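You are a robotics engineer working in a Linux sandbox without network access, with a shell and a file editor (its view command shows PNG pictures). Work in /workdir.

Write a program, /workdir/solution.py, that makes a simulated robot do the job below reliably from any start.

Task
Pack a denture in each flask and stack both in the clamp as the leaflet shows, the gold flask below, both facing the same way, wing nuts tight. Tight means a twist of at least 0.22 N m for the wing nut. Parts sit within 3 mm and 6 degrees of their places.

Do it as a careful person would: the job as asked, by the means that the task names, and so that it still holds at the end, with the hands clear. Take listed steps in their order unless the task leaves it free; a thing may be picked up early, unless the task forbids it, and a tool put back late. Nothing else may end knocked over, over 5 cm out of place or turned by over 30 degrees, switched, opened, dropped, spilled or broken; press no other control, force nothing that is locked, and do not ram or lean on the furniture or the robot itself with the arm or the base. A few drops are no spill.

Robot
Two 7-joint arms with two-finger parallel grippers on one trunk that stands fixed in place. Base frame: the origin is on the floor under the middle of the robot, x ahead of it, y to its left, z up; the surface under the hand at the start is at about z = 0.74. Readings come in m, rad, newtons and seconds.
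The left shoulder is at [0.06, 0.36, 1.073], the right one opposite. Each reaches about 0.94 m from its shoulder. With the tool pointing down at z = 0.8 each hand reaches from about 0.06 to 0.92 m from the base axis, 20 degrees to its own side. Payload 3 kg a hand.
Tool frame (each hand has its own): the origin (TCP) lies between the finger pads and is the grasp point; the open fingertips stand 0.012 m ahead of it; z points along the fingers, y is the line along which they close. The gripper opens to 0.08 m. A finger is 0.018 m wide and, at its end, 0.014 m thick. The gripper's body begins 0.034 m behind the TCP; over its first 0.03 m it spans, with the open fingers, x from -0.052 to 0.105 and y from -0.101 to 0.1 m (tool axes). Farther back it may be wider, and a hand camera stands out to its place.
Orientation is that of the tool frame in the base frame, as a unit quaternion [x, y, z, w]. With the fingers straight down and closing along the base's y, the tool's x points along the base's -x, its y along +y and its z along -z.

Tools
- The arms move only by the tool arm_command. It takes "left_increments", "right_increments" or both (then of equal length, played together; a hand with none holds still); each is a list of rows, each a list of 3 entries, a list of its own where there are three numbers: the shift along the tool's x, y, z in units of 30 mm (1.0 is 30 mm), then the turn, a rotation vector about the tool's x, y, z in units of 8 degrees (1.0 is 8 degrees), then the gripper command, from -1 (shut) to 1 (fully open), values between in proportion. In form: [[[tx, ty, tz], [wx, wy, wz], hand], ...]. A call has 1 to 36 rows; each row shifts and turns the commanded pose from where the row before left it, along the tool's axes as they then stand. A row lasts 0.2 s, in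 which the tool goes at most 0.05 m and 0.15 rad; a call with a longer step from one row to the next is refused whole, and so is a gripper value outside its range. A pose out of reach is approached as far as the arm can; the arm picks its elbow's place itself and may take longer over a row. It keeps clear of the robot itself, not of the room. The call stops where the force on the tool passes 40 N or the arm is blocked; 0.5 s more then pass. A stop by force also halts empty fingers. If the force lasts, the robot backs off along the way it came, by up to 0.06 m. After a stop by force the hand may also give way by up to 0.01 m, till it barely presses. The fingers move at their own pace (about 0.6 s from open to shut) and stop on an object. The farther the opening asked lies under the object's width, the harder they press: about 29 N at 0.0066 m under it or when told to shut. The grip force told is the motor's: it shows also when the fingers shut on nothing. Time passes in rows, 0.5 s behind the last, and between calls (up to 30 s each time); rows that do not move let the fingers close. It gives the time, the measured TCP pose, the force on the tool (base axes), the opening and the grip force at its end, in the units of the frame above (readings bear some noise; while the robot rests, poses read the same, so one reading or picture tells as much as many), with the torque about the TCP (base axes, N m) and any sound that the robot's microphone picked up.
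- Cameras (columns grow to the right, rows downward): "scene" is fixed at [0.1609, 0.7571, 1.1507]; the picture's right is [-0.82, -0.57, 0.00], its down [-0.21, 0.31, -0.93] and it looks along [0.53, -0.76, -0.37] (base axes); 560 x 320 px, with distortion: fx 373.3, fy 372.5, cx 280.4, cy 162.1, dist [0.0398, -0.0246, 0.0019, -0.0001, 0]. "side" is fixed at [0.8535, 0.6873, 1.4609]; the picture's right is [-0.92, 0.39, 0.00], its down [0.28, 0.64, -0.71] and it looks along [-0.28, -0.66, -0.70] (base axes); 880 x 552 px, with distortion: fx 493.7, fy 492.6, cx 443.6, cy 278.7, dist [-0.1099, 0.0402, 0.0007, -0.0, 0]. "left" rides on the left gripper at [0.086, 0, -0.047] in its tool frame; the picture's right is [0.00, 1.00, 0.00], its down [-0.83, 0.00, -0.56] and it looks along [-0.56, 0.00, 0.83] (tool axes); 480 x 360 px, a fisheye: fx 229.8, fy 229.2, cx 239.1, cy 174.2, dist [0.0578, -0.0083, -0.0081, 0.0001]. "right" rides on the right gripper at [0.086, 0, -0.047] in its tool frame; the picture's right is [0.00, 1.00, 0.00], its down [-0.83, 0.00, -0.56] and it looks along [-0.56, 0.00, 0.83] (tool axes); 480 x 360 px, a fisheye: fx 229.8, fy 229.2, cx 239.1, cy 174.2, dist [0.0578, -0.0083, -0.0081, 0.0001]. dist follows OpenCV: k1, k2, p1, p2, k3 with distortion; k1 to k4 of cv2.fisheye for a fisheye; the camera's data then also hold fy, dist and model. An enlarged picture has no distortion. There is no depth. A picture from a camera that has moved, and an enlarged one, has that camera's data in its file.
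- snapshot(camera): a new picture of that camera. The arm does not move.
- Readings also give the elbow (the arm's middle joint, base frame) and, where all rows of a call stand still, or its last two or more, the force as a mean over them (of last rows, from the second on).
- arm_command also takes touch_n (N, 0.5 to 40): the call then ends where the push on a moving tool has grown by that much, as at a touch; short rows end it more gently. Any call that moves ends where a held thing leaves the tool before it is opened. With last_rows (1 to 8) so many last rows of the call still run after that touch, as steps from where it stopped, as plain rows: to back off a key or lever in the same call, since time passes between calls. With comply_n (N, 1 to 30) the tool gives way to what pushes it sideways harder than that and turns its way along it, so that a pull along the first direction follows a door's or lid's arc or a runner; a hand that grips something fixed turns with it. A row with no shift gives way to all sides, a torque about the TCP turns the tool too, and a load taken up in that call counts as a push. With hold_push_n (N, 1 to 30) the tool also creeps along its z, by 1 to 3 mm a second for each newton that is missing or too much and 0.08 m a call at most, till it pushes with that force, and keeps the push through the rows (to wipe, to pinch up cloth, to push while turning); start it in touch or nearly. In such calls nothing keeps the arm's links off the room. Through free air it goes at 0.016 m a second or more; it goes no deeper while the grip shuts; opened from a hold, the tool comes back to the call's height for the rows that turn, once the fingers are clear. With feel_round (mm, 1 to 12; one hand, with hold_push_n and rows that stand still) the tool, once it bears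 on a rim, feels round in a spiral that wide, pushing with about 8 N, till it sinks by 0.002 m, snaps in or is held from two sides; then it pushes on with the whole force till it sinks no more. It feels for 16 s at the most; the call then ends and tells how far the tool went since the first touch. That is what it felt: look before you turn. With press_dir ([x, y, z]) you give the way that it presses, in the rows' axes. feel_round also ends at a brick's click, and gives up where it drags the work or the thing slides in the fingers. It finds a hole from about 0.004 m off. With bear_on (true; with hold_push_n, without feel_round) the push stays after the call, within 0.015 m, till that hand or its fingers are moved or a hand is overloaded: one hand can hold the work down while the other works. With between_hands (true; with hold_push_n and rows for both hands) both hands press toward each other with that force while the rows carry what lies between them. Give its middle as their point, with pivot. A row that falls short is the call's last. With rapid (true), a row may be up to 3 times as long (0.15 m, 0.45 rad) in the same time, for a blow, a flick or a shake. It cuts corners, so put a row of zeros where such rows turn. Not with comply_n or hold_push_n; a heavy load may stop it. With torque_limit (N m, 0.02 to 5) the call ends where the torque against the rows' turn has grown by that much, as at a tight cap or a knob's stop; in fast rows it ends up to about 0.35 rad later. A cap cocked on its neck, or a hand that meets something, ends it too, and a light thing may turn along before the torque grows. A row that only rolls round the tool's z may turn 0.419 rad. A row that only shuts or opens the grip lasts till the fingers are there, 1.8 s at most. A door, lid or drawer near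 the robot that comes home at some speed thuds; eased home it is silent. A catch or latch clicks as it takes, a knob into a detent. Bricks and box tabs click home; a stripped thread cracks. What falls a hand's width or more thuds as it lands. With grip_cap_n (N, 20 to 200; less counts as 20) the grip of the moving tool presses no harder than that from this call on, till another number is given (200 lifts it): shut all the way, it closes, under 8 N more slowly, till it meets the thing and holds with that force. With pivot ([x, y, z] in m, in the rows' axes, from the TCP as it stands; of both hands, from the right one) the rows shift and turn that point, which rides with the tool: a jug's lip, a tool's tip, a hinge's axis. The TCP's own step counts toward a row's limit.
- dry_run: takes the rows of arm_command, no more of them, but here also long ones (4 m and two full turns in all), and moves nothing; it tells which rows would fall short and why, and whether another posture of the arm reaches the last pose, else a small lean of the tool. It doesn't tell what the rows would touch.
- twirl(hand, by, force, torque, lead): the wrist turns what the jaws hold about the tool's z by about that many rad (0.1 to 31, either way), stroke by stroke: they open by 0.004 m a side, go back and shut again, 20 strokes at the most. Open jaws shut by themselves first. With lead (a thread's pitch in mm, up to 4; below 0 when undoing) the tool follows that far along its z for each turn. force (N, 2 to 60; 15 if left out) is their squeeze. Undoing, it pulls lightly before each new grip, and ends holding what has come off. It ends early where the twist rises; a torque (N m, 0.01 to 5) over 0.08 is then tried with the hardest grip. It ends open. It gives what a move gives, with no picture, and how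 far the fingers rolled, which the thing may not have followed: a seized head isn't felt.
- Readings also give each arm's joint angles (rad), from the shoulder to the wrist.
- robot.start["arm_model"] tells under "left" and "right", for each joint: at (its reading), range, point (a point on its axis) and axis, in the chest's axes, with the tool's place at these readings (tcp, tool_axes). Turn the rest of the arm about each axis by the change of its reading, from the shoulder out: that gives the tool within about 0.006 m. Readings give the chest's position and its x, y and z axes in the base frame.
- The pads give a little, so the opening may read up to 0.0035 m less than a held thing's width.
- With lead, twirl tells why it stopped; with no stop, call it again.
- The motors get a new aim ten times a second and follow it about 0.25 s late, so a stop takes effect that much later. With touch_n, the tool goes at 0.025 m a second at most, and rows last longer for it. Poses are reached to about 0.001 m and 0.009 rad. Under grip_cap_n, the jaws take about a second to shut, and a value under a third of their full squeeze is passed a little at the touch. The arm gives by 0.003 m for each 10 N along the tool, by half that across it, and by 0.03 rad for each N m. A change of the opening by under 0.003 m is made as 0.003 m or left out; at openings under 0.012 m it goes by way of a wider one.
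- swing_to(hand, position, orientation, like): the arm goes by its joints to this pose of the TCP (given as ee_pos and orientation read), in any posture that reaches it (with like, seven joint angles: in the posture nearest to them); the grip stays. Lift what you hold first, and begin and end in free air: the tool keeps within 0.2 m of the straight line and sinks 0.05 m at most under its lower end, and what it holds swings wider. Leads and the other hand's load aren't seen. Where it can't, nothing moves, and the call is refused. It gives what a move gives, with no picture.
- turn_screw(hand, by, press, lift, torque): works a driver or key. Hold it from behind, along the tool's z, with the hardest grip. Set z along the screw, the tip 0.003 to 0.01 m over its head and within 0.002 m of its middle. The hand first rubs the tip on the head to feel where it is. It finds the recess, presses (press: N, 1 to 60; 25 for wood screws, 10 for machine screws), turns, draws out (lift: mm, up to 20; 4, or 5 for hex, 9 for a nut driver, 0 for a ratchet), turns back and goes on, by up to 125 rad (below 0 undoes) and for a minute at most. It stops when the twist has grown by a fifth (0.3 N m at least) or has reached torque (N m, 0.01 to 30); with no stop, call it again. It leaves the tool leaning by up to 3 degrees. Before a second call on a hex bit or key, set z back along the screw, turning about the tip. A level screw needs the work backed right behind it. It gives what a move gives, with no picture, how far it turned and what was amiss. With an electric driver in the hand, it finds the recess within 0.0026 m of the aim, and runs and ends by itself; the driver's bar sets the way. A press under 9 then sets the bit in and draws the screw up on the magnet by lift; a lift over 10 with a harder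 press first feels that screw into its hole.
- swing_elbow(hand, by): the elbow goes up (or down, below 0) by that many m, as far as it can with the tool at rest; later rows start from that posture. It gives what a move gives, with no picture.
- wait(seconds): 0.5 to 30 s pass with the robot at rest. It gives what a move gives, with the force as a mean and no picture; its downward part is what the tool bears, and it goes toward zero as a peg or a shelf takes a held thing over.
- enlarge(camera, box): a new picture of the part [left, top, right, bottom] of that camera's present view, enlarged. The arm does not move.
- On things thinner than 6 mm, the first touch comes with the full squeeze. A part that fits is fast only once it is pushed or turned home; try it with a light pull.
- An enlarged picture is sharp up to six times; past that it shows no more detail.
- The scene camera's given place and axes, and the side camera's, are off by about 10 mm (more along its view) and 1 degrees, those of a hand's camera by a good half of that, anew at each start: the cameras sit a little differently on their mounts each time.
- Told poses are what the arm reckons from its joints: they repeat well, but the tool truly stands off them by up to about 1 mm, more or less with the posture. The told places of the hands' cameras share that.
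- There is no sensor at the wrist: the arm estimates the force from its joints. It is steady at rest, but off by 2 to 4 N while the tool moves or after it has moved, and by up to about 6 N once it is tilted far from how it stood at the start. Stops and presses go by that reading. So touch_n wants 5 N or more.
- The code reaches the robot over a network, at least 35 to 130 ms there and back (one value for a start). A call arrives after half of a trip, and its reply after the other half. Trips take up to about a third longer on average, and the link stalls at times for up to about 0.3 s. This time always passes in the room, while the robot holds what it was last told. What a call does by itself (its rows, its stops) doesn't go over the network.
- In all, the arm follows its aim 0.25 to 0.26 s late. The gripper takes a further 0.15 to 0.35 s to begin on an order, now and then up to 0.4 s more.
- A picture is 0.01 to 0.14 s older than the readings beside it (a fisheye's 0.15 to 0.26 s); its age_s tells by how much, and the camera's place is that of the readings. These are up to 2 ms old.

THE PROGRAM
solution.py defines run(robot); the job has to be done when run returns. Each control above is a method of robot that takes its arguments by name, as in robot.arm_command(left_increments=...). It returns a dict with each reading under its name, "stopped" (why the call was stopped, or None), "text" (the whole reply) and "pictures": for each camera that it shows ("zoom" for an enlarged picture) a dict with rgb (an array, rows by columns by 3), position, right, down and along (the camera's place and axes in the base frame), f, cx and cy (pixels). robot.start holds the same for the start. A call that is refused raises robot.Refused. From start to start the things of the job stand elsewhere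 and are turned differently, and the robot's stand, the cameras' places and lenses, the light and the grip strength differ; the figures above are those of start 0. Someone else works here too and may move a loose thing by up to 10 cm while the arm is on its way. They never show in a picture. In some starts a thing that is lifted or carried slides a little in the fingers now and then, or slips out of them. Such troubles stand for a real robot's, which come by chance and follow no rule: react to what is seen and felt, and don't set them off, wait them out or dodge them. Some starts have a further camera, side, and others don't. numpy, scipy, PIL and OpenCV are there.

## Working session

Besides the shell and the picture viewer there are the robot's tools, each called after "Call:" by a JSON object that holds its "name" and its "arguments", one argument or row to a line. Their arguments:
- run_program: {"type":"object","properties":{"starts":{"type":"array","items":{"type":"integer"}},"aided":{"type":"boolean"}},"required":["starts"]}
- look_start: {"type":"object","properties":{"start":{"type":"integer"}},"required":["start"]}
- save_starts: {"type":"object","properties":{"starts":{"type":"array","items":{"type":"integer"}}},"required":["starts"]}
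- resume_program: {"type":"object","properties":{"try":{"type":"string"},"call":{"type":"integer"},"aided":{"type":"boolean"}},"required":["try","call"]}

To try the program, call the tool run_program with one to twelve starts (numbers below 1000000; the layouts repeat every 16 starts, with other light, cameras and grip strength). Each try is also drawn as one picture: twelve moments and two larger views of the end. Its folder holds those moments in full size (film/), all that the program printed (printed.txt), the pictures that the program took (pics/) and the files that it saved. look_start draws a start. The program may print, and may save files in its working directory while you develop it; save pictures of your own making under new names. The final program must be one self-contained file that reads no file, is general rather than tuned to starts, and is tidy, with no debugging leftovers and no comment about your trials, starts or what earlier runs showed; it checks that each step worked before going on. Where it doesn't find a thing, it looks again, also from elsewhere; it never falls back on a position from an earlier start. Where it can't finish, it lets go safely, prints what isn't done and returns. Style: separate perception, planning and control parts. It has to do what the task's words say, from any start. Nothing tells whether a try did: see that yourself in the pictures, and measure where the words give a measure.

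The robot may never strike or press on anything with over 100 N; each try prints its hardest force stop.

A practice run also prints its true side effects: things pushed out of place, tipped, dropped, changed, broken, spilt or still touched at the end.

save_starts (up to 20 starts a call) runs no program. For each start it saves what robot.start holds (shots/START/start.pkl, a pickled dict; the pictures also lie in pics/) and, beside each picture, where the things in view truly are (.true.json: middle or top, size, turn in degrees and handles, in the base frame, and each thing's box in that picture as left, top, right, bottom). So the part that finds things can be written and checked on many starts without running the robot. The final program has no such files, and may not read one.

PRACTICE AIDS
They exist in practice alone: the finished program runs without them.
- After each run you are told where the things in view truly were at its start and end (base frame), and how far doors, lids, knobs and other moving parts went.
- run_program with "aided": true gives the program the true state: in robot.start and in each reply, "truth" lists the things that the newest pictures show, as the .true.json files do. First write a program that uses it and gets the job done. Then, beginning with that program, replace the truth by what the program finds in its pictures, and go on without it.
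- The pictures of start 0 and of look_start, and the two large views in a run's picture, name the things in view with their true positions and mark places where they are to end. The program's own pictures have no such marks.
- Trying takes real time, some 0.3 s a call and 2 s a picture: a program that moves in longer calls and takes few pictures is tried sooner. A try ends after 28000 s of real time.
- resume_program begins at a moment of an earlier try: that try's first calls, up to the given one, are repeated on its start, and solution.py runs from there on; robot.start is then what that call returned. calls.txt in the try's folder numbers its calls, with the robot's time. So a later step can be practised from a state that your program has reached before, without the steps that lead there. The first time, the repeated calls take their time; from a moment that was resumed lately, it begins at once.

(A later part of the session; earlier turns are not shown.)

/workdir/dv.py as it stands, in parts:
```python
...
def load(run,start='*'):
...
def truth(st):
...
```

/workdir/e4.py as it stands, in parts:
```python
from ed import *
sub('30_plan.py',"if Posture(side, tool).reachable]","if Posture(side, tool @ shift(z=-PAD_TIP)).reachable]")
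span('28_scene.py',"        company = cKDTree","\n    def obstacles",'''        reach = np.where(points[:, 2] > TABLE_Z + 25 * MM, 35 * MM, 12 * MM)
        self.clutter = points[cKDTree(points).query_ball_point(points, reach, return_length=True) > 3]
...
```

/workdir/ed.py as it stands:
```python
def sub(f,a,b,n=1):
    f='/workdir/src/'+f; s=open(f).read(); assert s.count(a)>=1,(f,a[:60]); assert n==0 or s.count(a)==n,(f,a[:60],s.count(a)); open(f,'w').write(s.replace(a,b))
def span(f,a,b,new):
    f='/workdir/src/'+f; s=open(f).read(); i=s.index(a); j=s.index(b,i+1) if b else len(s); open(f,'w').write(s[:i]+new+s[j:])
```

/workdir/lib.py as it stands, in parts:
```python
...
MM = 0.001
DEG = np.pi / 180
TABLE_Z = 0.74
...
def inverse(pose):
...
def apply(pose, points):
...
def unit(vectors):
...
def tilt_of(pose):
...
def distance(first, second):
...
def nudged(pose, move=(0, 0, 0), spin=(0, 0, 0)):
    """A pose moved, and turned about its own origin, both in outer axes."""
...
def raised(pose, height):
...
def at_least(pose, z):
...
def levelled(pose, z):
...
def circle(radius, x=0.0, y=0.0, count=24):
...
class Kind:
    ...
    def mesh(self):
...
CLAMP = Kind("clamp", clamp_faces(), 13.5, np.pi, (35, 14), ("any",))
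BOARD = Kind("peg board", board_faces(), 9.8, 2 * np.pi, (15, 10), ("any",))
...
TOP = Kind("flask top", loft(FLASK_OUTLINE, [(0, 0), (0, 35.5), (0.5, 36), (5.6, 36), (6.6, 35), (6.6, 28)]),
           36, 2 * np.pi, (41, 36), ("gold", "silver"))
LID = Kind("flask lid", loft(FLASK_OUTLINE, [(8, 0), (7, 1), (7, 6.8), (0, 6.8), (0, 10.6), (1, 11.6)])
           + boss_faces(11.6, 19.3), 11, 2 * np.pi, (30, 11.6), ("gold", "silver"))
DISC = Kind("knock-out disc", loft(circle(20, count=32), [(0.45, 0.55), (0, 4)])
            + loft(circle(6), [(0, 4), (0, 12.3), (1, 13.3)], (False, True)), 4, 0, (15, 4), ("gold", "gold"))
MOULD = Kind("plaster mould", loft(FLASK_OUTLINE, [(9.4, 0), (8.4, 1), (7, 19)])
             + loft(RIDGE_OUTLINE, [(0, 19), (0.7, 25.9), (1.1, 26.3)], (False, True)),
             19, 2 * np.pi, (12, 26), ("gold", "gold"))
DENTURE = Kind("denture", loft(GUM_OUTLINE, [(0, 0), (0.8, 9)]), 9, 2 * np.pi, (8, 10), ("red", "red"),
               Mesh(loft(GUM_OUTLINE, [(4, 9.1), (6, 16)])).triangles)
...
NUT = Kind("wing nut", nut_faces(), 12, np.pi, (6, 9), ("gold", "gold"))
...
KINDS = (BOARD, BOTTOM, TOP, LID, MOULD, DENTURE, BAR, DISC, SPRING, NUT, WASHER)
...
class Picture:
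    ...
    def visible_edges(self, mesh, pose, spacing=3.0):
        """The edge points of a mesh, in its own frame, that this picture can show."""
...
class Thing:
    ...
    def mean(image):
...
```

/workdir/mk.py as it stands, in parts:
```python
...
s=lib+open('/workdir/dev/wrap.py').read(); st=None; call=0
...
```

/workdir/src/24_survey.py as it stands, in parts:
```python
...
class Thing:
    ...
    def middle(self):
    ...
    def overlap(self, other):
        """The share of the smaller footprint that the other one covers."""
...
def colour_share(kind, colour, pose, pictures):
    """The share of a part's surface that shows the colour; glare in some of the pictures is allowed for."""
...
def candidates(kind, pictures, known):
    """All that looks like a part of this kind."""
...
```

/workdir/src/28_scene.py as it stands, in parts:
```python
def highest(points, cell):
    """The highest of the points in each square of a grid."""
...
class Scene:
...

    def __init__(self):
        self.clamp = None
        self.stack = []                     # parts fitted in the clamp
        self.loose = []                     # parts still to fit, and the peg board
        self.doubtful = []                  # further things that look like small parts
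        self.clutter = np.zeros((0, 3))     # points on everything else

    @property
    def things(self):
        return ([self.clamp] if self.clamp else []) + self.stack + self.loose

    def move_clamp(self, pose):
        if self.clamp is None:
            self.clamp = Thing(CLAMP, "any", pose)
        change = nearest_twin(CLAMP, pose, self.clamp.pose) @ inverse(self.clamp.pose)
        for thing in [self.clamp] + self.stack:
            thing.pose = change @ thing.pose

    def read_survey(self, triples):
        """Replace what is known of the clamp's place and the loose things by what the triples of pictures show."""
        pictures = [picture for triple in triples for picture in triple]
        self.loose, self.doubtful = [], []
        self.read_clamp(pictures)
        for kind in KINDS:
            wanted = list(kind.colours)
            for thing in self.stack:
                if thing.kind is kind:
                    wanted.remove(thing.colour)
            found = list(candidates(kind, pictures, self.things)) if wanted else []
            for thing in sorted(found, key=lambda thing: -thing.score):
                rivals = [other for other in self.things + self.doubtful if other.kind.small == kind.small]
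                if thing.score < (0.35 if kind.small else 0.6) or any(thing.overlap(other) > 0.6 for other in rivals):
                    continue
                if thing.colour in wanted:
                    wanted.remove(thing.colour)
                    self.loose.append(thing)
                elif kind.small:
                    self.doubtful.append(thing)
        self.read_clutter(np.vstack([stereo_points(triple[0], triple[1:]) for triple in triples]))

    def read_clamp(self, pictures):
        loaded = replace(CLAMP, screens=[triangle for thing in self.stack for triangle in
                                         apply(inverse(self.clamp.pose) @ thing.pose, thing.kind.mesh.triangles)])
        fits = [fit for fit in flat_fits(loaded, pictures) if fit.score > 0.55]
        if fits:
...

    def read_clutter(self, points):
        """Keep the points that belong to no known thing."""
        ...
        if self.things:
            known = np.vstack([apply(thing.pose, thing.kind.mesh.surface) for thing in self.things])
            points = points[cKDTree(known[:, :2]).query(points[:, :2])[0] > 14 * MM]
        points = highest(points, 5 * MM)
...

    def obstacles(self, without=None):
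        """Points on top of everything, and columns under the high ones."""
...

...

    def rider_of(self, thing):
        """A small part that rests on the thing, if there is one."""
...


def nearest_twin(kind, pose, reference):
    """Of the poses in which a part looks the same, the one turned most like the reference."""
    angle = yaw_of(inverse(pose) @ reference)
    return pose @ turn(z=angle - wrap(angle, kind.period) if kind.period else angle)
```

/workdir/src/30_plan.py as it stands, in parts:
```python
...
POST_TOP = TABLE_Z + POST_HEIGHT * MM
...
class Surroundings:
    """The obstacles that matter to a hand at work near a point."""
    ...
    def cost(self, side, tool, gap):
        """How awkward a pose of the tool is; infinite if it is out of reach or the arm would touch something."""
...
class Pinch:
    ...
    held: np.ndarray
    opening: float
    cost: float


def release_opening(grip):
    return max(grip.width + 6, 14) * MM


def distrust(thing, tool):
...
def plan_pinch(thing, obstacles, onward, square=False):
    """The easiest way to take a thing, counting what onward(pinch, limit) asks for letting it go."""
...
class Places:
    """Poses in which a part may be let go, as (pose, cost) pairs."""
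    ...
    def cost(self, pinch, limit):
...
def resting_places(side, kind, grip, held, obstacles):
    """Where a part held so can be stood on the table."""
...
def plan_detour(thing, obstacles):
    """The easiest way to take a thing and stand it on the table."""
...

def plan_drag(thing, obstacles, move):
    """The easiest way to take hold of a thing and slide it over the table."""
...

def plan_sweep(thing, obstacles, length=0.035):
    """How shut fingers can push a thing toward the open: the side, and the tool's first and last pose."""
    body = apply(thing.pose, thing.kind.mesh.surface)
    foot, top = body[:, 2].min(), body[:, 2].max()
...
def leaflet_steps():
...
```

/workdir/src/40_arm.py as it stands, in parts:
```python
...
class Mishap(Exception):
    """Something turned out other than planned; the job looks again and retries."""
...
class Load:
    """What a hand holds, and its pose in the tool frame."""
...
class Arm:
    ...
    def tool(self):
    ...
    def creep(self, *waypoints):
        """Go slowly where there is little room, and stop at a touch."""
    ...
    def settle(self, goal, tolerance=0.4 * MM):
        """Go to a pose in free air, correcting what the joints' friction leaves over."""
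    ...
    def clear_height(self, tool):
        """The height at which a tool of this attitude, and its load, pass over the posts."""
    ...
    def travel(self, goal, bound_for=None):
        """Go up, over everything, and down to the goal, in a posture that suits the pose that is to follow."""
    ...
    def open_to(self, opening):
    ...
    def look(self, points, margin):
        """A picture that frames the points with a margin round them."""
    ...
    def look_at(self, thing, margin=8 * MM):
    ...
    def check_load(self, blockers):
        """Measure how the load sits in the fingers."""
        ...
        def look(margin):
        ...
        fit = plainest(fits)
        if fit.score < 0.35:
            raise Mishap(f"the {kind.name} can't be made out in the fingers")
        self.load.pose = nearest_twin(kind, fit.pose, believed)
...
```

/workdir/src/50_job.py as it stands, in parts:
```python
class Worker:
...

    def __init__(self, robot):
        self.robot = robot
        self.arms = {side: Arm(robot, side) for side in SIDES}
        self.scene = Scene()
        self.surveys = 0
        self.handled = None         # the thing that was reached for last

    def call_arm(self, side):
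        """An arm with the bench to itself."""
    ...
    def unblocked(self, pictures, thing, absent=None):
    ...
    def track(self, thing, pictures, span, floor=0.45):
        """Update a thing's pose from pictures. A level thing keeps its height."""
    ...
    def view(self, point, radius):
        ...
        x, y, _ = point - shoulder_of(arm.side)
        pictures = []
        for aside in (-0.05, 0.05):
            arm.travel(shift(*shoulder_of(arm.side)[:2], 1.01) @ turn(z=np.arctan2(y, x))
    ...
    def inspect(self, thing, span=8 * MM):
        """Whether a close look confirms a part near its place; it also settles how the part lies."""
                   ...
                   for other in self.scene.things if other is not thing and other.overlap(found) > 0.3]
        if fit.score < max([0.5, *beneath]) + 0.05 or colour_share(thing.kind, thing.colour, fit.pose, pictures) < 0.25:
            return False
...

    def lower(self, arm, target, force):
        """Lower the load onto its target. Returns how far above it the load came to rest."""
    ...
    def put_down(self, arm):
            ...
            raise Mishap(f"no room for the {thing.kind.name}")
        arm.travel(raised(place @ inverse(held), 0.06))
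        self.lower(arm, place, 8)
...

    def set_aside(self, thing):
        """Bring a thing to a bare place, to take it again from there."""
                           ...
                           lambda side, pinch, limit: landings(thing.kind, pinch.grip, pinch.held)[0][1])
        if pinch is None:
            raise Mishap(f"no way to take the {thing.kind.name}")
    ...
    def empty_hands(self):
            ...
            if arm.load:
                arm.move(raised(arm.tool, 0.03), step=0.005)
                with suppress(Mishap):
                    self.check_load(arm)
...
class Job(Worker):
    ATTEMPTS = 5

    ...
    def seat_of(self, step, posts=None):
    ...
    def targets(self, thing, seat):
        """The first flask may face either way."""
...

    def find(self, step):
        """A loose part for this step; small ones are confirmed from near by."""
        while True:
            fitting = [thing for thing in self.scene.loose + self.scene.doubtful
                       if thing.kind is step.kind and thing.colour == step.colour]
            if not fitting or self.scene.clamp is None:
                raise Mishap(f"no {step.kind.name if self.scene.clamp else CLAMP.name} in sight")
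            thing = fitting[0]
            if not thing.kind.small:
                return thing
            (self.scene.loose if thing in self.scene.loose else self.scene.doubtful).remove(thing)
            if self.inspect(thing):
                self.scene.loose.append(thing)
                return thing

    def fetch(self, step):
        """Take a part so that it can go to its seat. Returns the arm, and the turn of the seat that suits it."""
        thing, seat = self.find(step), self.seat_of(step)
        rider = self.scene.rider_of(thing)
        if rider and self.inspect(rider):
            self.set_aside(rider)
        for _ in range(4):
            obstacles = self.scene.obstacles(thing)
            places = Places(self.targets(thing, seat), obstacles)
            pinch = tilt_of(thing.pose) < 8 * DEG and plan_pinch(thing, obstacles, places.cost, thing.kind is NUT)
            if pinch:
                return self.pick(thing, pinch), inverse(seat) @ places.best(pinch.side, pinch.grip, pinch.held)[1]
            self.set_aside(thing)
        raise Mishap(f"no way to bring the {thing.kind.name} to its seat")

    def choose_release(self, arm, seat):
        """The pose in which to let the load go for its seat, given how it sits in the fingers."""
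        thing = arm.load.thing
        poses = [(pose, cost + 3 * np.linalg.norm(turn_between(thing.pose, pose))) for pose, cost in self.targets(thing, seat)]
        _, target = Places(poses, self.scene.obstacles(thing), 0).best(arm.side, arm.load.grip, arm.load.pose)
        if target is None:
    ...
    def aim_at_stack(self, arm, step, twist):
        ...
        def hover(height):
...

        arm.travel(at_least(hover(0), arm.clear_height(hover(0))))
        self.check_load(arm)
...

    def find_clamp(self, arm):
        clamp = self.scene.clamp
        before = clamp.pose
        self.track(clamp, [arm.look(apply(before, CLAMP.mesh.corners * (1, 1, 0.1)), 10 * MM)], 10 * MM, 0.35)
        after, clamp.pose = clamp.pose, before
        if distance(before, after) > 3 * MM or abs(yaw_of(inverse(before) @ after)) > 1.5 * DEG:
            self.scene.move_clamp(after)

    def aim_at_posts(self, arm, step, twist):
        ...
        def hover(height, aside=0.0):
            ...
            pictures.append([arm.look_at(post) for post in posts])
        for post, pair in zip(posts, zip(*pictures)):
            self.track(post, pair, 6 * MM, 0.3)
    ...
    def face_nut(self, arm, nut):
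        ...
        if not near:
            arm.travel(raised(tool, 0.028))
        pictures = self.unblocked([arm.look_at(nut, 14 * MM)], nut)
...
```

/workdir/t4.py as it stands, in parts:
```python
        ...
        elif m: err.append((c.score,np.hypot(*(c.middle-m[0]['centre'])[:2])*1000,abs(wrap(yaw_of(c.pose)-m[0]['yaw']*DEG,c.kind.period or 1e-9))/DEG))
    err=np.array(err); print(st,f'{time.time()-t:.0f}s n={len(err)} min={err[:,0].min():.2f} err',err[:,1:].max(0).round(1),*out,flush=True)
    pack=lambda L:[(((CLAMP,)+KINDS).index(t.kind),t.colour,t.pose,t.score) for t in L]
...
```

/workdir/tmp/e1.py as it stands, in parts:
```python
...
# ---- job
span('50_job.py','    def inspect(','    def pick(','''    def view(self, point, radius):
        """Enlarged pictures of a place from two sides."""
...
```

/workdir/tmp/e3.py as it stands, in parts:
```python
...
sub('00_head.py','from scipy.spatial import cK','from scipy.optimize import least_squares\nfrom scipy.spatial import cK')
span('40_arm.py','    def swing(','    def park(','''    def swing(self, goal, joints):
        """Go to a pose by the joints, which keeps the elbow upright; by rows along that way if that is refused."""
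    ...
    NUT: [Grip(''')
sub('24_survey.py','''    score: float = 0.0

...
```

```bash
cd /workdir; sed -n 95,264p src/20_vision.py; python - <<'E'
import re,glob,collections,numpy as np
D=collections.defaultdict(list)
for f in glob.glob('runs/025_start*/log.txt'):
    k=None
    for l in open(f):
        m=re.match(r'  #(\d+) (\S+)/(\S+) ([A-Z?]+) (\S+)',l)
        if m: k=m[4]; who=m[2]
        m=re.match(r'  #(\d+) => (\S+) .*?(\d\.\d\d)\*',l)
        if m: D[m[2]+('/'+who if m[2]=='track' else ''),k].append(float(m[3]))
for k in sorted(D): v=np.sort(D[k]); print(*k,len(v),v[:4],np.median(v).round(2))
E
```

```text
        rows, columns = np.nonzero(strength > np.maximum(floor, 0.18 * strongest))
        slant, level = (cv2.GaussianBlur(part, (0, 0), 0.8)[rows, columns] for part in (2 * xy, xx - yy))
        angles = np.arctan2(slant, level) / 2
        normals = np.stack([np.cos(angles), np.sin(angles)], 1).astype(float)
        places = np.stack([columns, rows], 1).astype(float)
        here = strength[rows, columns]
        before, after = (map_coordinates(strength, (places + step * normals).T[::-1], order=1) for step in (-1, 1))
        ridge = (here > before) & (here >= after) & (2 * here - before - after > 0.1 * here) & self.contains(places)
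        offset = (after - before)[ridge] / (2 * (2 * here - before - after)[ridge])
        weights = np.clip(here[ridge] / floor - 0.7, 0, 2) / 2 * np.sqrt(here / strongest[rows, columns])[ridge]
        return places[ridge] + offset[:, None] * normals[ridge], normals[ridge], weights

    @cached_property
    def edge_tree(self):
        return cKDTree(edge_keys(*self.edges[:2], 2.5))

    @cached_property
    def edge_maps(self):
        """Nearness to edges, at half size."""
        return nearness_maps(self.edges[0] / 2, self.edges[1], (self.size[0] // 2, self.size[1] // 2), 2.5)

    def visible(self, points, triangles):
        """Which points lie in the picture and behind neither the triangles nor the blockers."""
        to_camera = inverse(self.pose)
        shown = self.contains(self.project(points))
        if shown.any():
            triangles = np.concatenate([triangles, self.blockers])
            pixels, corners = self.project(points[shown]), self.project(triangles)
            near = ((corners.max(1) >= pixels.min(0)) & (corners.min(1) <= pixels.max(0))).all(1)
            shown[shown] = ~hidden(apply(to_camera, points[shown]), apply(to_camera, triangles[near]))
        return shown

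    def visible_edges(self, mesh, pose, spacing=3.0):
        """The edge points of a mesh, in its own frame, that this picture can show."""
        step = min(spacing / self.scale_at(apply(pose, mesh.middle)), mesh.radius / 8)
        points, directions, contour = mesh.edge_points(apply(inverse(pose), self.eye), step)
        shown = self.visible(apply(pose, points), apply(pose, mesh.triangles))
        return points[shown], directions[shown], contour[shown]


@dataclass
class Fit:
    """A pose and the share of the mesh's visible edges that the pictures confirm there."""
    pose: np.ndarray
    score: float


def edge_equations(picture, outline, pose, reach):
    """Linearised distances from picture edges to the nearest model edges: matrix, gaps, weights."""
    points, directions = apply(pose, outline[0]), outline[1] @ pose[:3, :3].T
    if len(points) < 5:
        return np.zeros((0, 6)), np.zeros(0), np.zeros(0)
    pixels, normals = picture.project_edges(points, directions)
    places, seen_normals, weights = picture.edges
    near = ((places > pixels.min(0) - reach) & (places < pixels.max(0) + reach)).all(1)
    tree = cKDTree(edge_keys(pixels, normals, reach + 2))
    apart, nearest = tree.query(edge_keys(places[near], seen_normals[near], reach + 2),
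                                distance_upper_bound=np.hypot(reach, 2.0))
    found = np.isfinite(apart)
    nearest = nearest[found]
    points, pixels, normals = points[nearest], pixels[nearest], normals[nearest]
    gaps = ((places[near][found] - pixels) * normals).sum(1)
    depths = (points - picture.eye) @ picture.pose[:3, 2]
    slopes = np.c_[normals * picture.focal, -(normals * (pixels - picture.centre)).sum(1)] / depths[:, None]
    slopes = slopes @ picture.pose[:3, :3].T
    matrix = np.c_[slopes, np.cross(points - pose[:3, 3], slopes)]
    return matrix, gaps, weights[near][found] * np.maximum(1 - (gaps / reach) ** 2, 0) ** 2


def edge_score(pictures, outlines, pose):
    confirmed, total = 0.0, 5.0
    for picture, (points, directions, contour) in zip(pictures, outlines):
        if len(points):
            pixels, normals = picture.project_edges(apply(pose, points), directions @ pose[:3, :3].T)
            apart = picture.edge_tree.query(edge_keys(pixels, normals, 2.5), distance_upper_bound=3.0)[0]
            weights = np.where(contour, 1.0, 0.4)
            confirmed += weights @ np.clip((2.6 - apart) / 1.2, 0, 1)
            total += weights.sum()
    return confirmed / total


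def refine(views, pose, doubt, prior=None, reaches=(6, 4, 3, 2), pivot=(0, 0, 0)):
    """Settle a body on the edges in (picture, mesh) views.

    Doubt is the prior's spread: three shifts of the body's pivot, and three turns.
    """
    prior = pose if prior is None else prior
    pictures, radius = [picture for picture, _ in views], views[0][1].radius
    stiffness = np.diag(1 / np.asarray(doubt, float) ** 2)
    outlines, outlined_at = None, None
    for reach in reaches:
        if outlines is None or np.linalg.norm(turn_between(outlined_at, pose)) > 2 * DEG \
                or distance(outlined_at, pose) > 1 * MM:
            outlines, outlined_at = [picture.visible_edges(mesh, pose) for picture, mesh in views], pose
        for _ in range(5):
            lever = np.eye(6)
            lever[:3, 3:] = np.cross(pose[:3, :3] @ pivot, np.eye(3))
            normal = lever.T @ stiffness @ lever
            pull = lever.T @ stiffness @ np.r_[apply(prior, pivot) - apply(pose, pivot), turn_between(pose, prior)]
            for picture, outline in zip(pictures, outlines):
                matrix, gaps, weights = edge_equations(picture, outline, pose, reach)
                normal += 0.1 * (matrix.T * weights) @ matrix
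                pull += 0.1 * (matrix.T * weights) @ gaps
            step = np.linalg.solve(normal, pull)
            pose = nudged(pose, step[:3], step[3:])
            if np.linalg.norm(step[:3]) + radius * np.linalg.norm(step[3:]) < 0.02 * MM:
                break
    return Fit(pose, edge_score(pictures, outlines, pose))


def edge_votes(picture, mesh, pose, moves):
    """How much of a mesh's outline falls on edges after each of the moves, and how much outline there is."""
    points, directions, contour = picture.visible_edges(mesh, pose, spacing=8.0)
    if len(points) < 8:
        return np.zeros(len(moves)), 0.0
    pixels, normals = picture.project_edges(apply(pose, points), directions @ pose[:3, :3].T)
    middle = apply(pose, points.mean(0))
    offsets = np.round((picture.project(middle + moves) - picture.project(middle)) / 2).astype(int)
    reach = min(abs(offsets).max(), 160)
    height, width = picture.edge_maps.shape[1:]
    votes = np.zeros((2 * reach + 1, 2 * reach + 1), np.float32)
    weights = np.where(contour, 1.0, 0.4).astype(np.float32)
    for (left, top), index, weight in zip(np.round(pixels / 2).astype(int) - reach, direction_bins(normals), weights):
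        patch = picture.edge_maps[index, max(top, 0):top + len(votes), max(left, 0):left + len(votes)]
        votes[max(-top, 0):height - top, max(-left, 0):width - left] += weight * patch
    columns, rows = np.clip(offsets + reach, 0, 2 * reach).T
    return votes[rows, columns], weights.sum()


def grid_moves(span, step, axes=np.eye(3)):
    """Moves that fill a box of the given half sides along the axes (rows)."""
    counts = np.round(np.array(span) / step).astype(int)
    return np.mgrid[tuple(slice(-n, n + 1) for n in counts)].reshape(len(counts), -1).T * step @ axes


def slide(views, pose, moves):
    """The move after which a body matches the (picture, mesh) views best."""
    votes, totals = zip(*(edge_votes(picture, mesh, pose, moves) for picture, mesh in views))
    shares = sum(votes) / (sum(totals) + 3) - 2 * np.linalg.norm(moves, axis=1)
    return Fit(nudged(pose, moves[shares.argmax()]), shares.max())


def locate(mesh, pictures, guesses, span, doubt, tries=3, pivot=None):
    """The best fit of a mesh within the span (half sides of a box) of any of the guessed poses.

    With a pivot, the doubt is reckoned from the guess rather than from where the search ends.
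    """
    views = [(picture, mesh) for picture in pictures]
    scale = max(picture.scale_at(guesses[0][:3, 3]) for picture in pictures)
    moves = grid_moves(span, max(2.5 / scale, max(span) / 50))
    rough = sorted(((slide(views, guess, moves), guess) for guess in guesses), key=lambda pair: -pair[0].score)
    reaches = (12, 8, 6, 4, 3, 2)[0 if scale * mesh.radius > 150 else 2 if scale * mesh.radius > 40 else 4:]
    fits = [refine(views, fit.pose, doubt, None, reaches) if pivot is None
            else refine(views, fit.pose, doubt, guess, reaches, pivot) for fit, guess in rough[:tries]]
    return max(fits, key=lambda fit: fit.score)


def polish(mesh, pictures, pose):
    """Fit each picture by itself, keeping the attitude: the cameras' places are known to a millimetre only."""
    fits = [refine([(picture, mesh)], pose, [0.5 * MM] * 3 + [0.02 * DEG] * 3, None, (8, 5, 3, 2)) for picture in pictures]
    weights = [len(picture.visible_edges(mesh, pose)[0]) + 0.1 for picture in pictures]
    return Fit(pose_of(pose[:3, :3], np.average([fit.pose[:3, 3] for fit in fits], 0, weights)),
               np.average([fit.score for fit in fits], 0, weights))


def plainest(fits, margin=0.05):
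    """The best of fits that assume more and more; each has to beat those before it by the margin."""
    return max(enumerate(fits), key=lambda entry: entry[1].score - margin * entry[0])[1]


check_lo BAR 40 [0.79 0.79 0.81 0.81] 0.91
check_lo BOTTOM 138 [0.48 0.48 0.5  0.5 ] 0.6
check_lo DENTURE 148 [0.12 0.34 0.34 0.37] 0.68
check_lo DISC 134 [0.52 0.78 0.78 0.79] 0.87
check_lo LID 138 [0.7 0.7 0.7 0.7] 0.84
check_lo MOULD 140 [0.67 0.67 0.71 0.71] 0.79
check_lo NUT 82 [0.36 0.6  0.6  0.61] 0.72
check_lo SPRING 80 [0.81 0.81 0.83 0.83] 0.89
check_lo TOP 132 [0.05 0.05 0.08 0.08] 0.8
check_lo WASHER 80 [0.26 0.64 0.8  0.8 ] 0.86
look_bac BAR 10 [0.88 0.93 0.93 0.93] 0.94
look_bac BOTTOM 23 [0.57 0.61 0.61 0.62] 0.65
look_bac DENTURE 22 [0.63 0.67 0.75 0.76] 0.8
look_bac DISC 22 [0.69 0.84 0.85 0.85] 0.92
look_bac LID 21 [0.68 0.73 0.74 0.74] 0.8
look_bac MOULD 22 [0.88 0.89 0.9  0.9 ] 0.92
look_bac NUT 16 [0.75 0.76 0.76 0.76] 0.79
look_bac SPRING 19 [0.84 0.86 0.87 0.89] 0.92
look_bac TOP 21 [0.72 0.74 0.74 0.75] 0.8
look_bac WASHER 17 [0.78 0.83 0.83 0.85] 0.88
track/aim_at_p POST 72 [0.59 0.63 0.64 0.7 ] 0.84
track/aim_at_s BOTTOM 66 [0.52 0.59 0.61 0.62] 0.7
track/aim_at_s CLAMP 12 [0.62 0.7  0.71 0.71] 0.74
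track/aim_at_s LID 11 [0.66 0.72 0.72 0.73] 0.74
track/aim_at_s MOULD 23 [0.39 0.67 0.8  0.82] 0.89
track/aim_at_s TOP 21 [0.66 0.67 0.68 0.71] 0.77
track/find_cla CLAMP 135 [0.   0.36 0.69 0.75] 0.88
track/pick BAR 20 [0.92 0.94 0.95 0.96] 0.97
track/pick BOTTOM 50 [0.04 0.06 0.56 0.59] 0.69
track/pick DENTURE 50 [0.7  0.76 0.78 0.78] 0.87
track/pick DISC 56 [0.03 0.83 0.83 0.83] 0.92
track/pick LID 52 [0.69 0.69 0.73 0.73] 0.82
track/pick MOULD 50 [0.8  0.8  0.82 0.82] 0.88
track/pick NUT 52 [0.76 0.76 0.77 0.77] 0.84
track/pick SPRING 46 [0.08 0.86 0.86 0.87] 0.95
track/pick TOP 50 [0.33 0.35 0.36 0.46] 0.82
track/pick WASHER 46 [0.67 0.67 0.71 0.72] 0.86
```

```bash
cd /workdir && python - <<'E'
from dv import *
for st in range(16):
    T=truth(st)
    print(st,' '.join('%s(%.0f,%.0f)'%(''.join(w[:3] for w in t['name'].split()),t['centre'][0]*100,t['centre'][1]*100) for t in sorted(T,key=lambda t:t['name']) if any(w in t['name'] for w in ('disc','mould','denture'))))
print(sorted(t['name'] for t in truth(0)))
E
```

```text
0 knodis(81,34) knodis(76,-26) plamou(50,37) plamou(48,-22) uppden(77,23) uppden(78,-11)
1 knodis(78,15) knodis(61,-21) plamou(49,33) plamou(45,-14) uppden(83,34) uppden(76,-15)
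2 knodis(77,29) knodis(59,-14) plamou(45,40) plamou(55,-25) uppden(77,21) uppden(77,-11)
3 knodis(79,32) knodis(52,-30) plamou(57,40) plamou(38,-24) uppden(80,23) uppden(79,-15)
4 knodis(78,34) knodis(77,-19) plamou(40,32) plamou(52,-28) uppden(55,32) uppden(62,-32)
5 knodis(82,33) knodis(81,-30) plamou(42,23) plamou(49,-31) uppden(76,22) uppden(70,-24)
6 knodis(75,35) knodis(66,-37) plamou(48,38) plamou(50,-28) uppden(68,22) uppden(59,-9)
7 knodis(58,32) knodis(59,-26) plamou(47,35) plamou(49,-25) uppden(84,37) uppden(72,-16)
8 knodis(83,23) knodis(72,-36) plamou(58,28) plamou(52,-31) uppden(83,16) uppden(85,-19)
9 knodis(79,41) knodis(75,-23) plamou(43,37) plamou(50,-21) uppden(72,21) uppden(43,3)
10 knodis(82,35) knodis(51,-32) plamou(53,41) plamou(40,-17) uppden(82,23) uppden(82,-11)
11 knodis(71,19) knodis(57,-8) plamou(56,34) plamou(51,-24) uppden(82,34) uppden(79,-21)
12 knodis(82,34) knodis(73,-26) plamou(46,37) plamou(47,-22) uppden(74,23) uppden(78,-15)
13 knodis(84,32) knodis(84,-27) plamou(52,34) plamou(56,-32) uppden(80,16) uppden(81,-18)
14 knodis(87,38) knodis(86,-19) plamou(34,22) plamou(51,-25) uppden(78,26) uppden(79,-7)
15 knodis(84,22) knodis(80,-30) plamou(46,22) plamou(57,-30) uppden(59,24) uppden(82,-20)
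['flask clamp', 'gold flask bottom', 'gold flask lid', 'gold flask top', 'knock-out disc', 'knock-out disc', 'plaster mould', 'plaster mould', 'pressure bar', 'red spring', 'silver flask bottom', 'silver flask lid', 'silver flask top', 'thick washer', 'upper denture', 'upper denture']
```

```bash
cd /workdir && export OMP_NUM_THREADS=1 && cp -r src tmp/src_pre_e5 && cat > e5.py <<'E'
from ed import *
# --- perception
sub('24_survey.py','''    @property
    def footprint(self):''','''    @property
    def surface(self):
        return apply(self.pose, self.kind.mesh.surface)

    @property
    def footprint(self):''')
sub('28_scene.py',"np.vstack([apply(thing.pose, thing.kind.mesh.surface) for thing in self.things])","np.vstack([thing.surface for thing in self.things])")
span('28_scene.py',"    def obstacles(","        columns = ",'''    def obstacles(self, *without):
        """Points on top of everything, and columns under the high ones."""
        tops = highest(np.vstack([self.clutter] + [thing.surface for thing in self.things if thing not in without]), 3 * MM)
''')
sub('28_scene.py',"# further things that look like small parts","# further things that look like parts, or that were seen earlier")
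span('28_scene.py',"        self.loose, self.doubtful = [], []\n        self.read_clamp","        self.read_clutter(np",'''        earlier, self.loose, self.doubtful = self.loose, [], []
        self.read_clamp(pictures)
        for kind in KINDS:
            wanted = Counter(kind.colours) - Counter(thing.colour for thing in self.stack if thing.kind is kind)
            found = list(candidates(kind, pictures, self.things)) if wanted else []
            for thing in sorted(found, key=lambda thing: -thing.score):
                rivals = [other for other in self.things if other.kind.small == kind.small and thing.overlap(other) > 0.6]
                if wanted[thing.colour] and thing.score > (0.35 if kind.small else 0.6) and not rivals:
                    wanted[thing.colour] -= 1
                    self.loose.append(thing)
                elif thing.score > 0.35:
                    self.doubtful.append(thing)
        self.doubtful = [thing for thing in earlier + self.doubtful if not self.accounts_for(thing)]
''')
sub('28_scene.py','''    def read_clamp(self''','''    def accounts_for(self, thing):
        """Whether the stack, or another part of its kind, is in a thing's place."""
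        return any(thing.overlap(other) > 0.6 for other in self.stack + self.loose
                   if other is not thing and (other.kind is thing.kind or other in self.stack[:1]))

    def read_clamp(self''')
span('28_scene.py',"    def rider_of(","\n\ndef nearest_twin",'''    def riders(self, thing):
        """The small parts that rest or lean on a large one."""
        return [other for other in self.loose if other.kind.small and not thing.kind.small and other.overlap(thing) > 0.02]
''')
# --- planning
span('30_plan.py',"def plan_drag(","def plan_sweep(",'''def plan_haul(thing, board, riders, obstacles, moves):
    """How to slide the board, by one of the moves, so that a thing on it comes within reach: the pinch and the move."""
    cargo = highest(np.vstack([part.surface for part in [board] + riders if part is not thing]), 3 * MM)
    others = cKDTree(obstacles[:, :2])
    best, best_cost = None, np.inf
    for move in moves:
        if others.query((board.surface + move)[:, :2])[0].min() < 3 * MM:
            continue
        there = Surroundings(obstacles, board.middle + move)
        pinch = plan_pinch(board, np.vstack([obstacles] + [rider.surface for rider in riders]), lambda pinch, _: np.mean(
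            [there.cost(pinch.side, nudged(pinch.tool, share * move), pinch.opening) for share in (0.33, 0.66, 1)]))
        after = pinch and plan_detour(replace(thing, pose=nudged(thing.pose, move)), np.vstack([obstacles, cargo + move]))
        if after and after.cost + pinch.cost / 2 < best_cost:
            best, best_cost = (pinch, move), after.cost + pinch.cost / 2
    return best


''')
sub('30_plan.py',"body = apply(thing.pose, thing.kind.mesh.surface)","body = thing.surface")
# --- control
sub('40_arm.py',"        if fit.score < 0.35:\n            raise Mishap(f\"the {kind.name} can't","        if fit.score < (0.36 if fit is fits[0] else 0.46):\n            raise Mishap(f\"the {kind.name} can't")
J='50_job.py'
sub(J,'''    def __init__(self, robot):
        self.robot = robot
        self.arms''','''    EASY, RISKY = 12, 16            # costs of a pinch
    LEEWAY = 42 * MM                # how far the peg board may end from its place

    def __init__(self, robot):
        self.robot = robot
        self.arms''')
sub(J,"        self.handled = None         # the thing that was reached for last\n","        self.handled = None         # the thing that was reached for last\n        self.hauled = np.zeros(3)   # how far the peg board has been slid\n")
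span(J,"        if fit.score < max([0.5,","    def lower(",'''        floor = max([0.45 if thing.kind.small else 0.5] + [score + 0.05 for score in beneath])
        if fit.score < floor or colour_share(thing.kind, thing.colour, fit.pose, pictures) < 0.25:
            return False
        thing.pose, thing.score = found.pose, fit.score
        return True

    def grasp(self, thing, pinch):
        """Shut the fingers on a thing, looking at it on the way down."""
        arm, self.handled = self.call_arm(pinch.side), thing
        on_thing = inverse(thing.pose) @ pinch.tool
        arm.opening = pinch.opening
        arm.travel(raised(pinch.tool, 0.1), pinch.tool)
        self.track(thing, [arm.look_at(thing, 15 * MM)], 12 * MM)
        thing.failures += (pinch.tool,)
        arm.creep(nudged(thing.pose @ on_thing, 0.03 * pinch.way_up))
        self.track(thing, [arm.look_at(thing)], 4 * MM)
        goal = thing.pose @ on_thing
        arm.settle(nudged(goal, 0.022 * pinch.way_up), 0.8 * MM)
        arm.move(goal, step=0.004, touch_n=9)
        if distance(arm.tool, goal) > 2.5 * MM:
            raise Mishap(f"something is in the way of the {thing.kind.name}")
        arm.open_to(0)
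        if not -4.5 < arm.gap / MM - pinch.grip.width < 5:
            raise Mishap(f"the fingers missed the {thing.kind.name}")
        arm.load, thing.failures = Load(thing, pinch.grip, inverse(arm.tool) @ goal @ pinch.held), ()
        return arm

    def pick(self, thing, pinch):
        """Take a thing and lift it clear of its neighbours."""
        arm = self.grasp(thing, pinch)
        arm.move(nudged(arm.tool, 0.02 * pinch.way_up), step=0.005)
        arm.move(raised(arm.tool, 0.04), step=0.015)
        self.check_load(arm)
        return arm

''')
sub('30_plan.py','''    opening: float
    cost: float
''','''    opening: float
    cost: float

    @property
    def way_up(self):
        """The steepest way in which the pads slide off the part."""
        return unit((0, 0, 1) - self.tool[2, 1] * self.tool[:3, 1])
''')
sub(J,"arm.travel(raised(place @ inverse(held), 0.06))","arm.travel(raised(place @ inverse(held), 0.06), place @ inverse(held))")
span(J,"    def set_aside(","        if pinch is None:",'''    def haul(self, thing):
        """Slide the peg board, if a thing lies on it, so that the thing is easier to take. Returns whether it did."""
        board = next((other for other in self.scene.loose if other.kind is BOARD and other.overlap(thing) > 0.5), None)
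        riders = self.scene.riders(board) if board else []
        moves = [move for move in np.c_[circle(self.LEEWAY, count=8), np.zeros(8)] - self.hauled if np.linalg.norm(move) > 0.02]
        plan = thing in riders and plan_haul(thing, board, riders, self.scene.obstacles(board, *riders), moves)
        if not plan:
            return False
        carried = [rider for rider in riders if rider.overlap(board) > 0.5]
        arm = self.grasp(board, plan[0])
        before = arm.tool
        try:
            arm.move(nudged(before, plan[1]), step=0.003, touch_n=15)
        finally:
            move = (arm.tool - before)[:3, 3] * (1, 1, 0)
            self.hauled += move
            for rider in carried:
                rider.pose = nudged(rider.pose, move)
            arm.open_to(plan[0].opening)
        return True

    def sweep(self, thing):
        """Push a thing toward the open with shut fingers. Returns whether there was a way to."""
        plan = plan_sweep(thing, self.scene.obstacles(thing))
        if not plan:
            return False
        side, start, end = plan
        arm, self.handled = self.call_arm(side), thing
        arm.opening = 0
        arm.travel(raised(start, 0.1), start)
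        planned = thing.middle
        thing.failures += (start,)
        arm.creep(raised(start, 0.035))
        self.track(thing, [arm.look_at(thing)], 6 * MM)
        start, end = (nudged(tool, (thing.middle - planned) * (1, 1, 0)) for tool in (start, end))
        arm.creep(raised(start, 0.025), start)
        arm.move(end, step=0.003, touch_n=9)
        thing.pose = nudged(thing.pose, 0.9 * (arm.tool - start)[:3, 3])
        return True

    def set_aside(self, thing):
        """Bring a thing to a bare place, to take it again from there."""
        pinch = plan_detour(thing, self.scene.obstacles(thing))
        for loosen in (self.haul, self.sweep, self.sweep):
            if (pinch is None or pinch.cost > self.RISKY and thing.kind.small) and loosen(thing):
                if not self.inspect(thing, 30 * MM):
                    raise Mishap(f"the {thing.kind.name} isn't where it was pushed")
                pinch = plan_detour(thing, self.scene.obstacles(thing))
''')
sub(J,"                arm.move(raised(arm.tool, 0.03), step=0.005)\n","                arm.move(raised(arm.tool, 0.03 * (arm.tool[2, 3] < POST_TOP + 0.03)), step=0.005)\n")
sub(J,"ATTEMPTS = 5","ATTEMPTS = 8")
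span(J,"    def find(","    def choose_release(",'''    def find(self, step):
        """A loose part for this step, from among its own flask's parts; unless plain to see, it is looked at closely."""
        scene = self.scene
        if scene.clamp is None:
            raise Mishap("no clamp in sight")
        colour = next((later.colour for later in self.steps[len(scene.stack):] if later.kind is LID), None)
        mates = [thing for thing in scene.loose if thing.kind in (TOP, LID) and thing.colour == colour]
        for thing in sorted(scene.loose, key=lambda thing: sum(distance(thing.pose, mate.pose) for mate in mates)) + scene.doubtful:
            if thing.kind is not step.kind or thing.colour != step.colour:
                continue
            if thing in scene.loose and not thing.kind.small and thing.score > 0.75:
                return thing
            (scene.loose if thing in scene.loose else scene.doubtful).remove(thing)
            if self.inspect(thing, (8 if thing.kind.small else 16) * MM) and not scene.accounts_for(thing):
                scene.loose.append(thing)
                return thing
        raise Mishap(f"no {step.kind.name} in sight")

    def fetch(self, step):
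        """Take a part so that it can go to its seat. Returns the arm, and the turn of the seat that suits it."""
        thing, seat = self.find(step), self.seat_of(step)
        for rider in self.scene.riders(thing):
            if self.inspect(rider) and rider in self.scene.riders(thing):
                self.set_aside(rider)
        for detours in range(4):
            obstacles = self.scene.obstacles(thing)
            places = Places(self.targets(thing, seat), obstacles)
            pinch = tilt_of(thing.pose) < 8 * DEG and plan_pinch(thing, obstacles, places.cost, thing.kind is NUT)
            detour = pinch and pinch.cost > self.EASY and not detours and plan_detour(thing, obstacles)
            if pinch and not (detour and detour.cost + 8 < pinch.cost):
                return self.pick(thing, pinch), inverse(seat) @ places.best(pinch.side, pinch.grip, pinch.held)[1]
            self.set_aside(thing)
        raise Mishap(f"no way to bring the {thing.kind.name} to its seat")

''')
sub(J,"arm.travel(at_least(hover(0), arm.clear_height(hover(0))))","arm.travel(at_least(hover(0), arm.clear_height(hover(0))), hover(0))")
span(J,"    def find_clamp(","        after, clamp.pose",'''    def find_clamp(self, arm):
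        """Follow the clamp if it has shifted, unless the load hides it."""
        clamp = self.scene.clamp
        before = clamp.pose
        pictures = [arm.look(apply(before, CLAMP.mesh.corners * (1, 1, 0.1)), 10 * MM)]
        if len(self.unblocked(pictures, clamp)[0].visible_edges(CLAMP.mesh, before)[0]) > 80:
            self.track(clamp, pictures, 10 * MM, 0.35)
''')
span(J,"        pictures = []\n        for way in (-1, 1):","        for post, pair",'''        aside = (36 + 0.7 * arm.load.grip.width) * MM
        arm.travel(hover(0.025, -aside), hover(-0.02))
        pictures = [[arm.look_at(post) for post in posts]]
        arm.move(hover(0.025, aside))
        pictures.append([arm.look_at(post) for post in posts])
''')
sub(J,"arm.travel(raised(tool, 0.028))","arm.travel(raised(tool, 0.028), tool)")
E
python e5.py && python mk.py
cat > t5.py <<'E'
from dv import *
import sys,os
for st in map(int,sys.argv[1:]):
    J=Job.__new__(Job); sc=J.scene=scene(st); sc.read_clutter(sc.clutter); out=[]; t=time.time(); J.steps=leaflet_steps(); hauled=np.zeros(3)
    J.inspect=lambda *a:True
    d=lambda tr:f"{tr.side[0]}{tr.cost:.0f}/{np.arccos(-tr.tool[2,2].clip(-1))/DEG:.0f}" if tr else 'NONE'
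    def aside(x):
        global hauled
        p=plan_detour(x,sc.obstacles(x)); s=d(p)
        for how in 'hss':
            if p is None or p.cost>16 and x.kind.small:
                if how=='h':
                    b=next((o for o in sc.loose if o.kind is BOARD and o.overlap(x)>.5),None)
                    if not b: continue
                    R=sc.riders(b); pl=plan_haul(x,b,R,sc.obstacles(b,*R),[m for m in np.c_[circle(.042,count=8),np.zeros(8)]-hauled if np.linalg.norm(m)>.02])
                    if not pl: s+=' nohaul'; continue
                    for r in [r for r in R if r.overlap(b)>.5]+[b]: r.pose=nudged(r.pose,pl[1])
                    hauled=hauled+pl[1]; s+=' HAUL%s%s'%((pl[1][:2]*1000).round(),d(pl[0]))
                else:
                    pl=plan_sweep(x,sc.obstacles(x))
                    if not pl: s+=' nosweep'; break
                    m=(pl[2]-pl[1])[:3,3]*.9; x.pose=nudged(x.pose,m); s+=' SWEEP%s'%(m[:2]*1000).round()
                p=plan_detour(x,sc.obstacles(x)); s+='='+d(p)
        if p: q=resting_places(p.side,x.kind,p.grip,p.held,sc.obstacles(x)).best(p.side,p.grip,p.held)[1]; s+='t%.0f'%(tilt_of(q)/DEG); x.pose=levelled(q,TABLE_Z)
        return s
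    for step in J.steps:
        th=J.find(step); seat=J.seat_of(step); s=th.kind.name.split()[-1][:3]+'(%.0f,%.0f):'%tuple(th.middle[:2]*1000)
        if step.kind in (DISC,MOULD,DENTURE) and len(sc.stack)<6 and th.middle[1]<.1: s+='WRONG'
        for r in sc.riders(th): s+='R'+aside(r)+' '
        for k in range(2):
            ob=sc.obstacles(th); P=Places(J.targets(th,seat),ob); tr=tilt_of(th.pose)<8*DEG and plan_pinch(th,ob,P.cost,th.kind is NUT)
            de=tr and tr.cost>12 and not k and plan_detour(th,ob)
            if k or tr and not (de and de.cost+8<tr.cost): break
            s+=('!'+d(tr) if tr else '')+'D'+aside(th)+'>'
        if not tr or tr.cost>10 or s[-1]!=':': out.append(s+d(tr))
        th.pose=nearest_twin(CLAMP,seat,P.best(tr.side,tr.grip,tr.held)[1]) if tr else seat; sc.loose.remove(th); sc.stack.append(th)
    print(st,f'{time.time()-t:.0f}s',*out,flush=True)
E
(timeout 560 python t5.py 13 7 0 1 3 4 5 6 > tmp/a.txt 2>&1 &); timeout 560 python t5.py 15 2 8 9 10 11 12 14 > tmp/b.txt 2>&1; sleep 15; cat tmp/a.txt tmp/b.txt
```

```text
13 55s lid(699,300):l11/5 bar(746,16):r21/45 spr(845,18):l29/39 was(793,81):Dl20/17 SWEEP[-18. -30.]=l28/21 SWEEP[-18.  30.]=l23/16t35>l2/0 nut(791,-82):Dr21/22 SWEEP[ 18. -30.]=r21/22 SWEEP[-35.   0.]=r21/22t23>l2/0
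7 18s bar(701,-21):!r22/45Dr13/5t0>l4/0 was(804,102):Dl23/11 SWEEP[-30.  18.]=l8/18t2>l2/0 nut(774,-18):Dr5/5t0>l2/0
0 9s den(781,-113):!r22/10Dr4/0t0>l2/0 bar(689,84):l20/50 nut(777,-39):Dr4/10t0>l2/0
1 15s lid(657,293):l10/0 bar(697,15):l20/45 was(744,-26):Dr14/2t2>l2/0 nut(571,-121):Dr2/10t0>r2/0
3 15s dis(793,323):l10/25 den(797,226):!l16/0Dl2/0t0>l3/0 nut(651,119):Dl4/22t1>r2/0
4 10s dis(772,-189):Rr4/5t2 r2/0 bar(704,51):l23/50
15 28s bar(756,14):!l24/50Dr14/10t0>r4/0 was(855,-6):DNONE HAUL[ -0. -44.]r8/35=r8/22t1>r2/0 nut(855,131):Dl4/22t1>r2/0
2 17s dis(769,287):Rl3/0t0 l10/20 nut(751,101):Dl2/0t0>l1/0
8 5s dis(827,234):Rl4/12t0 l9/22 den(826,160):!l27/50Dl4/10t0>l3/0 den(846,-193):Dr6/22t1>r2/0
9 10s bar(693,75):r23/50
10 6s den(823,227):l10/0 den(823,-110):Dr5/22t1>r3/0 nut(687,36):Dl5/22t0>l1/0
11 24s bar(653,54):!l21/45Dl11/0t0>l4/0 nut(797,-125):Dr4/22t1>r2/0 nut(814,97):Dl4/10t0>l1/0
12 9s den(743,232):l11/5 bar(706,70):l24/50 nut(496,15):Dr2/0t0>l1/0
14 13s dis(873,378):l12/25 dis(861,-193):r12/22 den(794,-73):!r26/45Dr8/10t0>l2/0
```

```bash
cd /workdir && export OMP_NUM_THREADS=1 && cat tmp/a.txt | tail -2; cat > e6.py <<'E'
from ed import *
J='50_job.py'
sub(J,"            if (pinch is None or pinch.cost > self.RISKY and thing.kind.small) and loosen(thing):","            if hemmed_in(thing, pinch) and loosen(thing):")
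sub(J,"if pinch and not (detour and detour.cost + 8 < pinch.cost):","if pinch and not (detour and (detour.cost + 8 < pinch.cost or hemmed_in(thing, detour))):")
sub(J,"    EASY, RISKY = 12, 16            # costs of a pinch\n","")
sub(J,"pinch.cost > self.EASY","pinch.cost > 12")
sub('30_plan.py',"def plan_haul(",'''def hemmed_in(thing, detour):
    """Whether its surroundings leave no way, or for a small part only a risky one, to take a thing."""
    return detour is None or thing.kind.small and detour.cost > 16 and detour.cost > plan_detour(thing, np.zeros((0, 3))).cost + 5


def plan_haul(''')
E
python e6.py && python mk.py && sed -i 's/if p is None or p.cost>16 and x.kind.small:/if hemmed_in(x,p):/; s/(de and de.cost+8<tr.cost)/(de and (de.cost+8<tr.cost or hemmed_in(th,de)))/' t5.py && python t5.py 13 && python -m pyflakes lib.py
```

```text
5 11s dis(809,-301):Rr6/6t0 r3/0 bar(692,-58):r21/45 nut(686,47):Dl6/22t0>l2/0
6 18s bar(701,66):l21/50 was(796,-24):Dr15/19t0>l2/0
13 75s lid(699,300):l11/5 bar(746,16):r21/45 spr(845,18):!l29/39Dl29/39 HAUL[-31.  31.]l18/45=l7/35t0>r2/0 was(793,81):DNONE nohaul SWEEP[18. 30.]=l22/17 nosweept0>l2/0 nut(791,-82):Dr21/22t23>l2/0
python3.13: No module named pyflakes
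```

```bash
cd /workdir && export OMP_NUM_THREADS=1 && cat > e7.py <<'E'
from ed import *
J='50_job.py'
sub(J,"        riders = self.scene.riders(board) if board else []\n","        riders = [rider for rider in self.scene.riders(board) if rider.overlap(board) > 0.5] if board else []\n")
sub(J,"        carried = [rider for rider in riders if rider.overlap(board) > 0.5]\n","")
sub(J,"for rider in carried:","for rider in riders:")
P='30_plan.py'
sub(P,'''    others = cKDTree(obstacles[:, :2])
    best, best_cost = None, np.inf
    for move in moves:
        if others.query((board.surface + move)[:, :2])[0].min() < 3 * MM:
''','''    plan_view = cKDTree(cargo[:, :2])

    def touches(move):
        return np.sum(plan_view.query((obstacles - move)[:, :2], distance_upper_bound=4 * MM)[0] < np.inf)

    best, best_cost = None, np.inf
    for move in moves:
        if max(touches(move), touches(move / 2)) > 1.3 * touches(0):
''')
sub(P,"after.cost + pinch.cost / 2","after.cost + pinch.cost",2)
E
python e7.py && python mk.py && sed -i 's/R=sc.riders(b);/R=[r for r in sc.riders(b) if r.overlap(b)>.5];/' t5.py && (python t5.py 15 & python t5.py 13; wait)
```

```text
15 29s bar(756,14):!l24/50Dr14/10t0>r4/0 was(855,-6):DNONE HAUL[ -0. -44.]r8/35=r8/22t1>r2/0 nut(855,131):Dl4/22t1>r2/0
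13 78s lid(699,300):l11/5 bar(746,16):r21/45 spr(845,18):!l29/39Dl29/39 HAUL[ -0. -44.]r8/35=r12/25t0>r2/0 spr(853,38):l15/32 was(793,81):Dl19/11 SWEEP[18. 30.]=l8/30t0>l2/0 nut(791,-82):DNONE SWEEP[-35.   0.]=r22/52t23>l2/0
```

```bash
cd /workdir && export OMP_NUM_THREADS=1 && cat > e8.py <<'E'
from ed import *
P='30_plan.py'
sub(P,"return np.sum(plan_view.query((obstacles - move)[:, :2], distance_upper_bound=4 * MM)[0] < np.inf)","return plan_view.query((obstacles - move)[:, :2], distance_upper_bound=4 * MM)[0] < np.inf")
sub(P,"def touches(move)","def touched(move)")
sub(P,"if max(touches(move), touches(move / 2)) > 1.3 * touches(0):","if np.sum((touched(move) | touched(move / 2)) & ~touched(0)) > 6:")
E
python e8.py && python mk.py && (python t5.py 15 & python t5.py 13; wait)
```

```text
15 37s bar(756,14):!l24/50Dr14/10t0>r4/0 was(855,-6):DNONE HAUL[ -0. -44.]r8/35=r8/22t1>r2/0 nut(855,131):Dl4/22t1>r2/0
13 72s lid(699,300):l11/5 bar(746,16):r21/45 spr(845,18):!l29/39Dl29/39 nohaul nosweept0>r2/0 was(793,81):Dl20/17 SWEEP[-18. -30.]=l28/21 SWEEP[-18.  30.]=l23/16t35>l2/0 nut(791,-82):Dr21/22t23>l2/0
```

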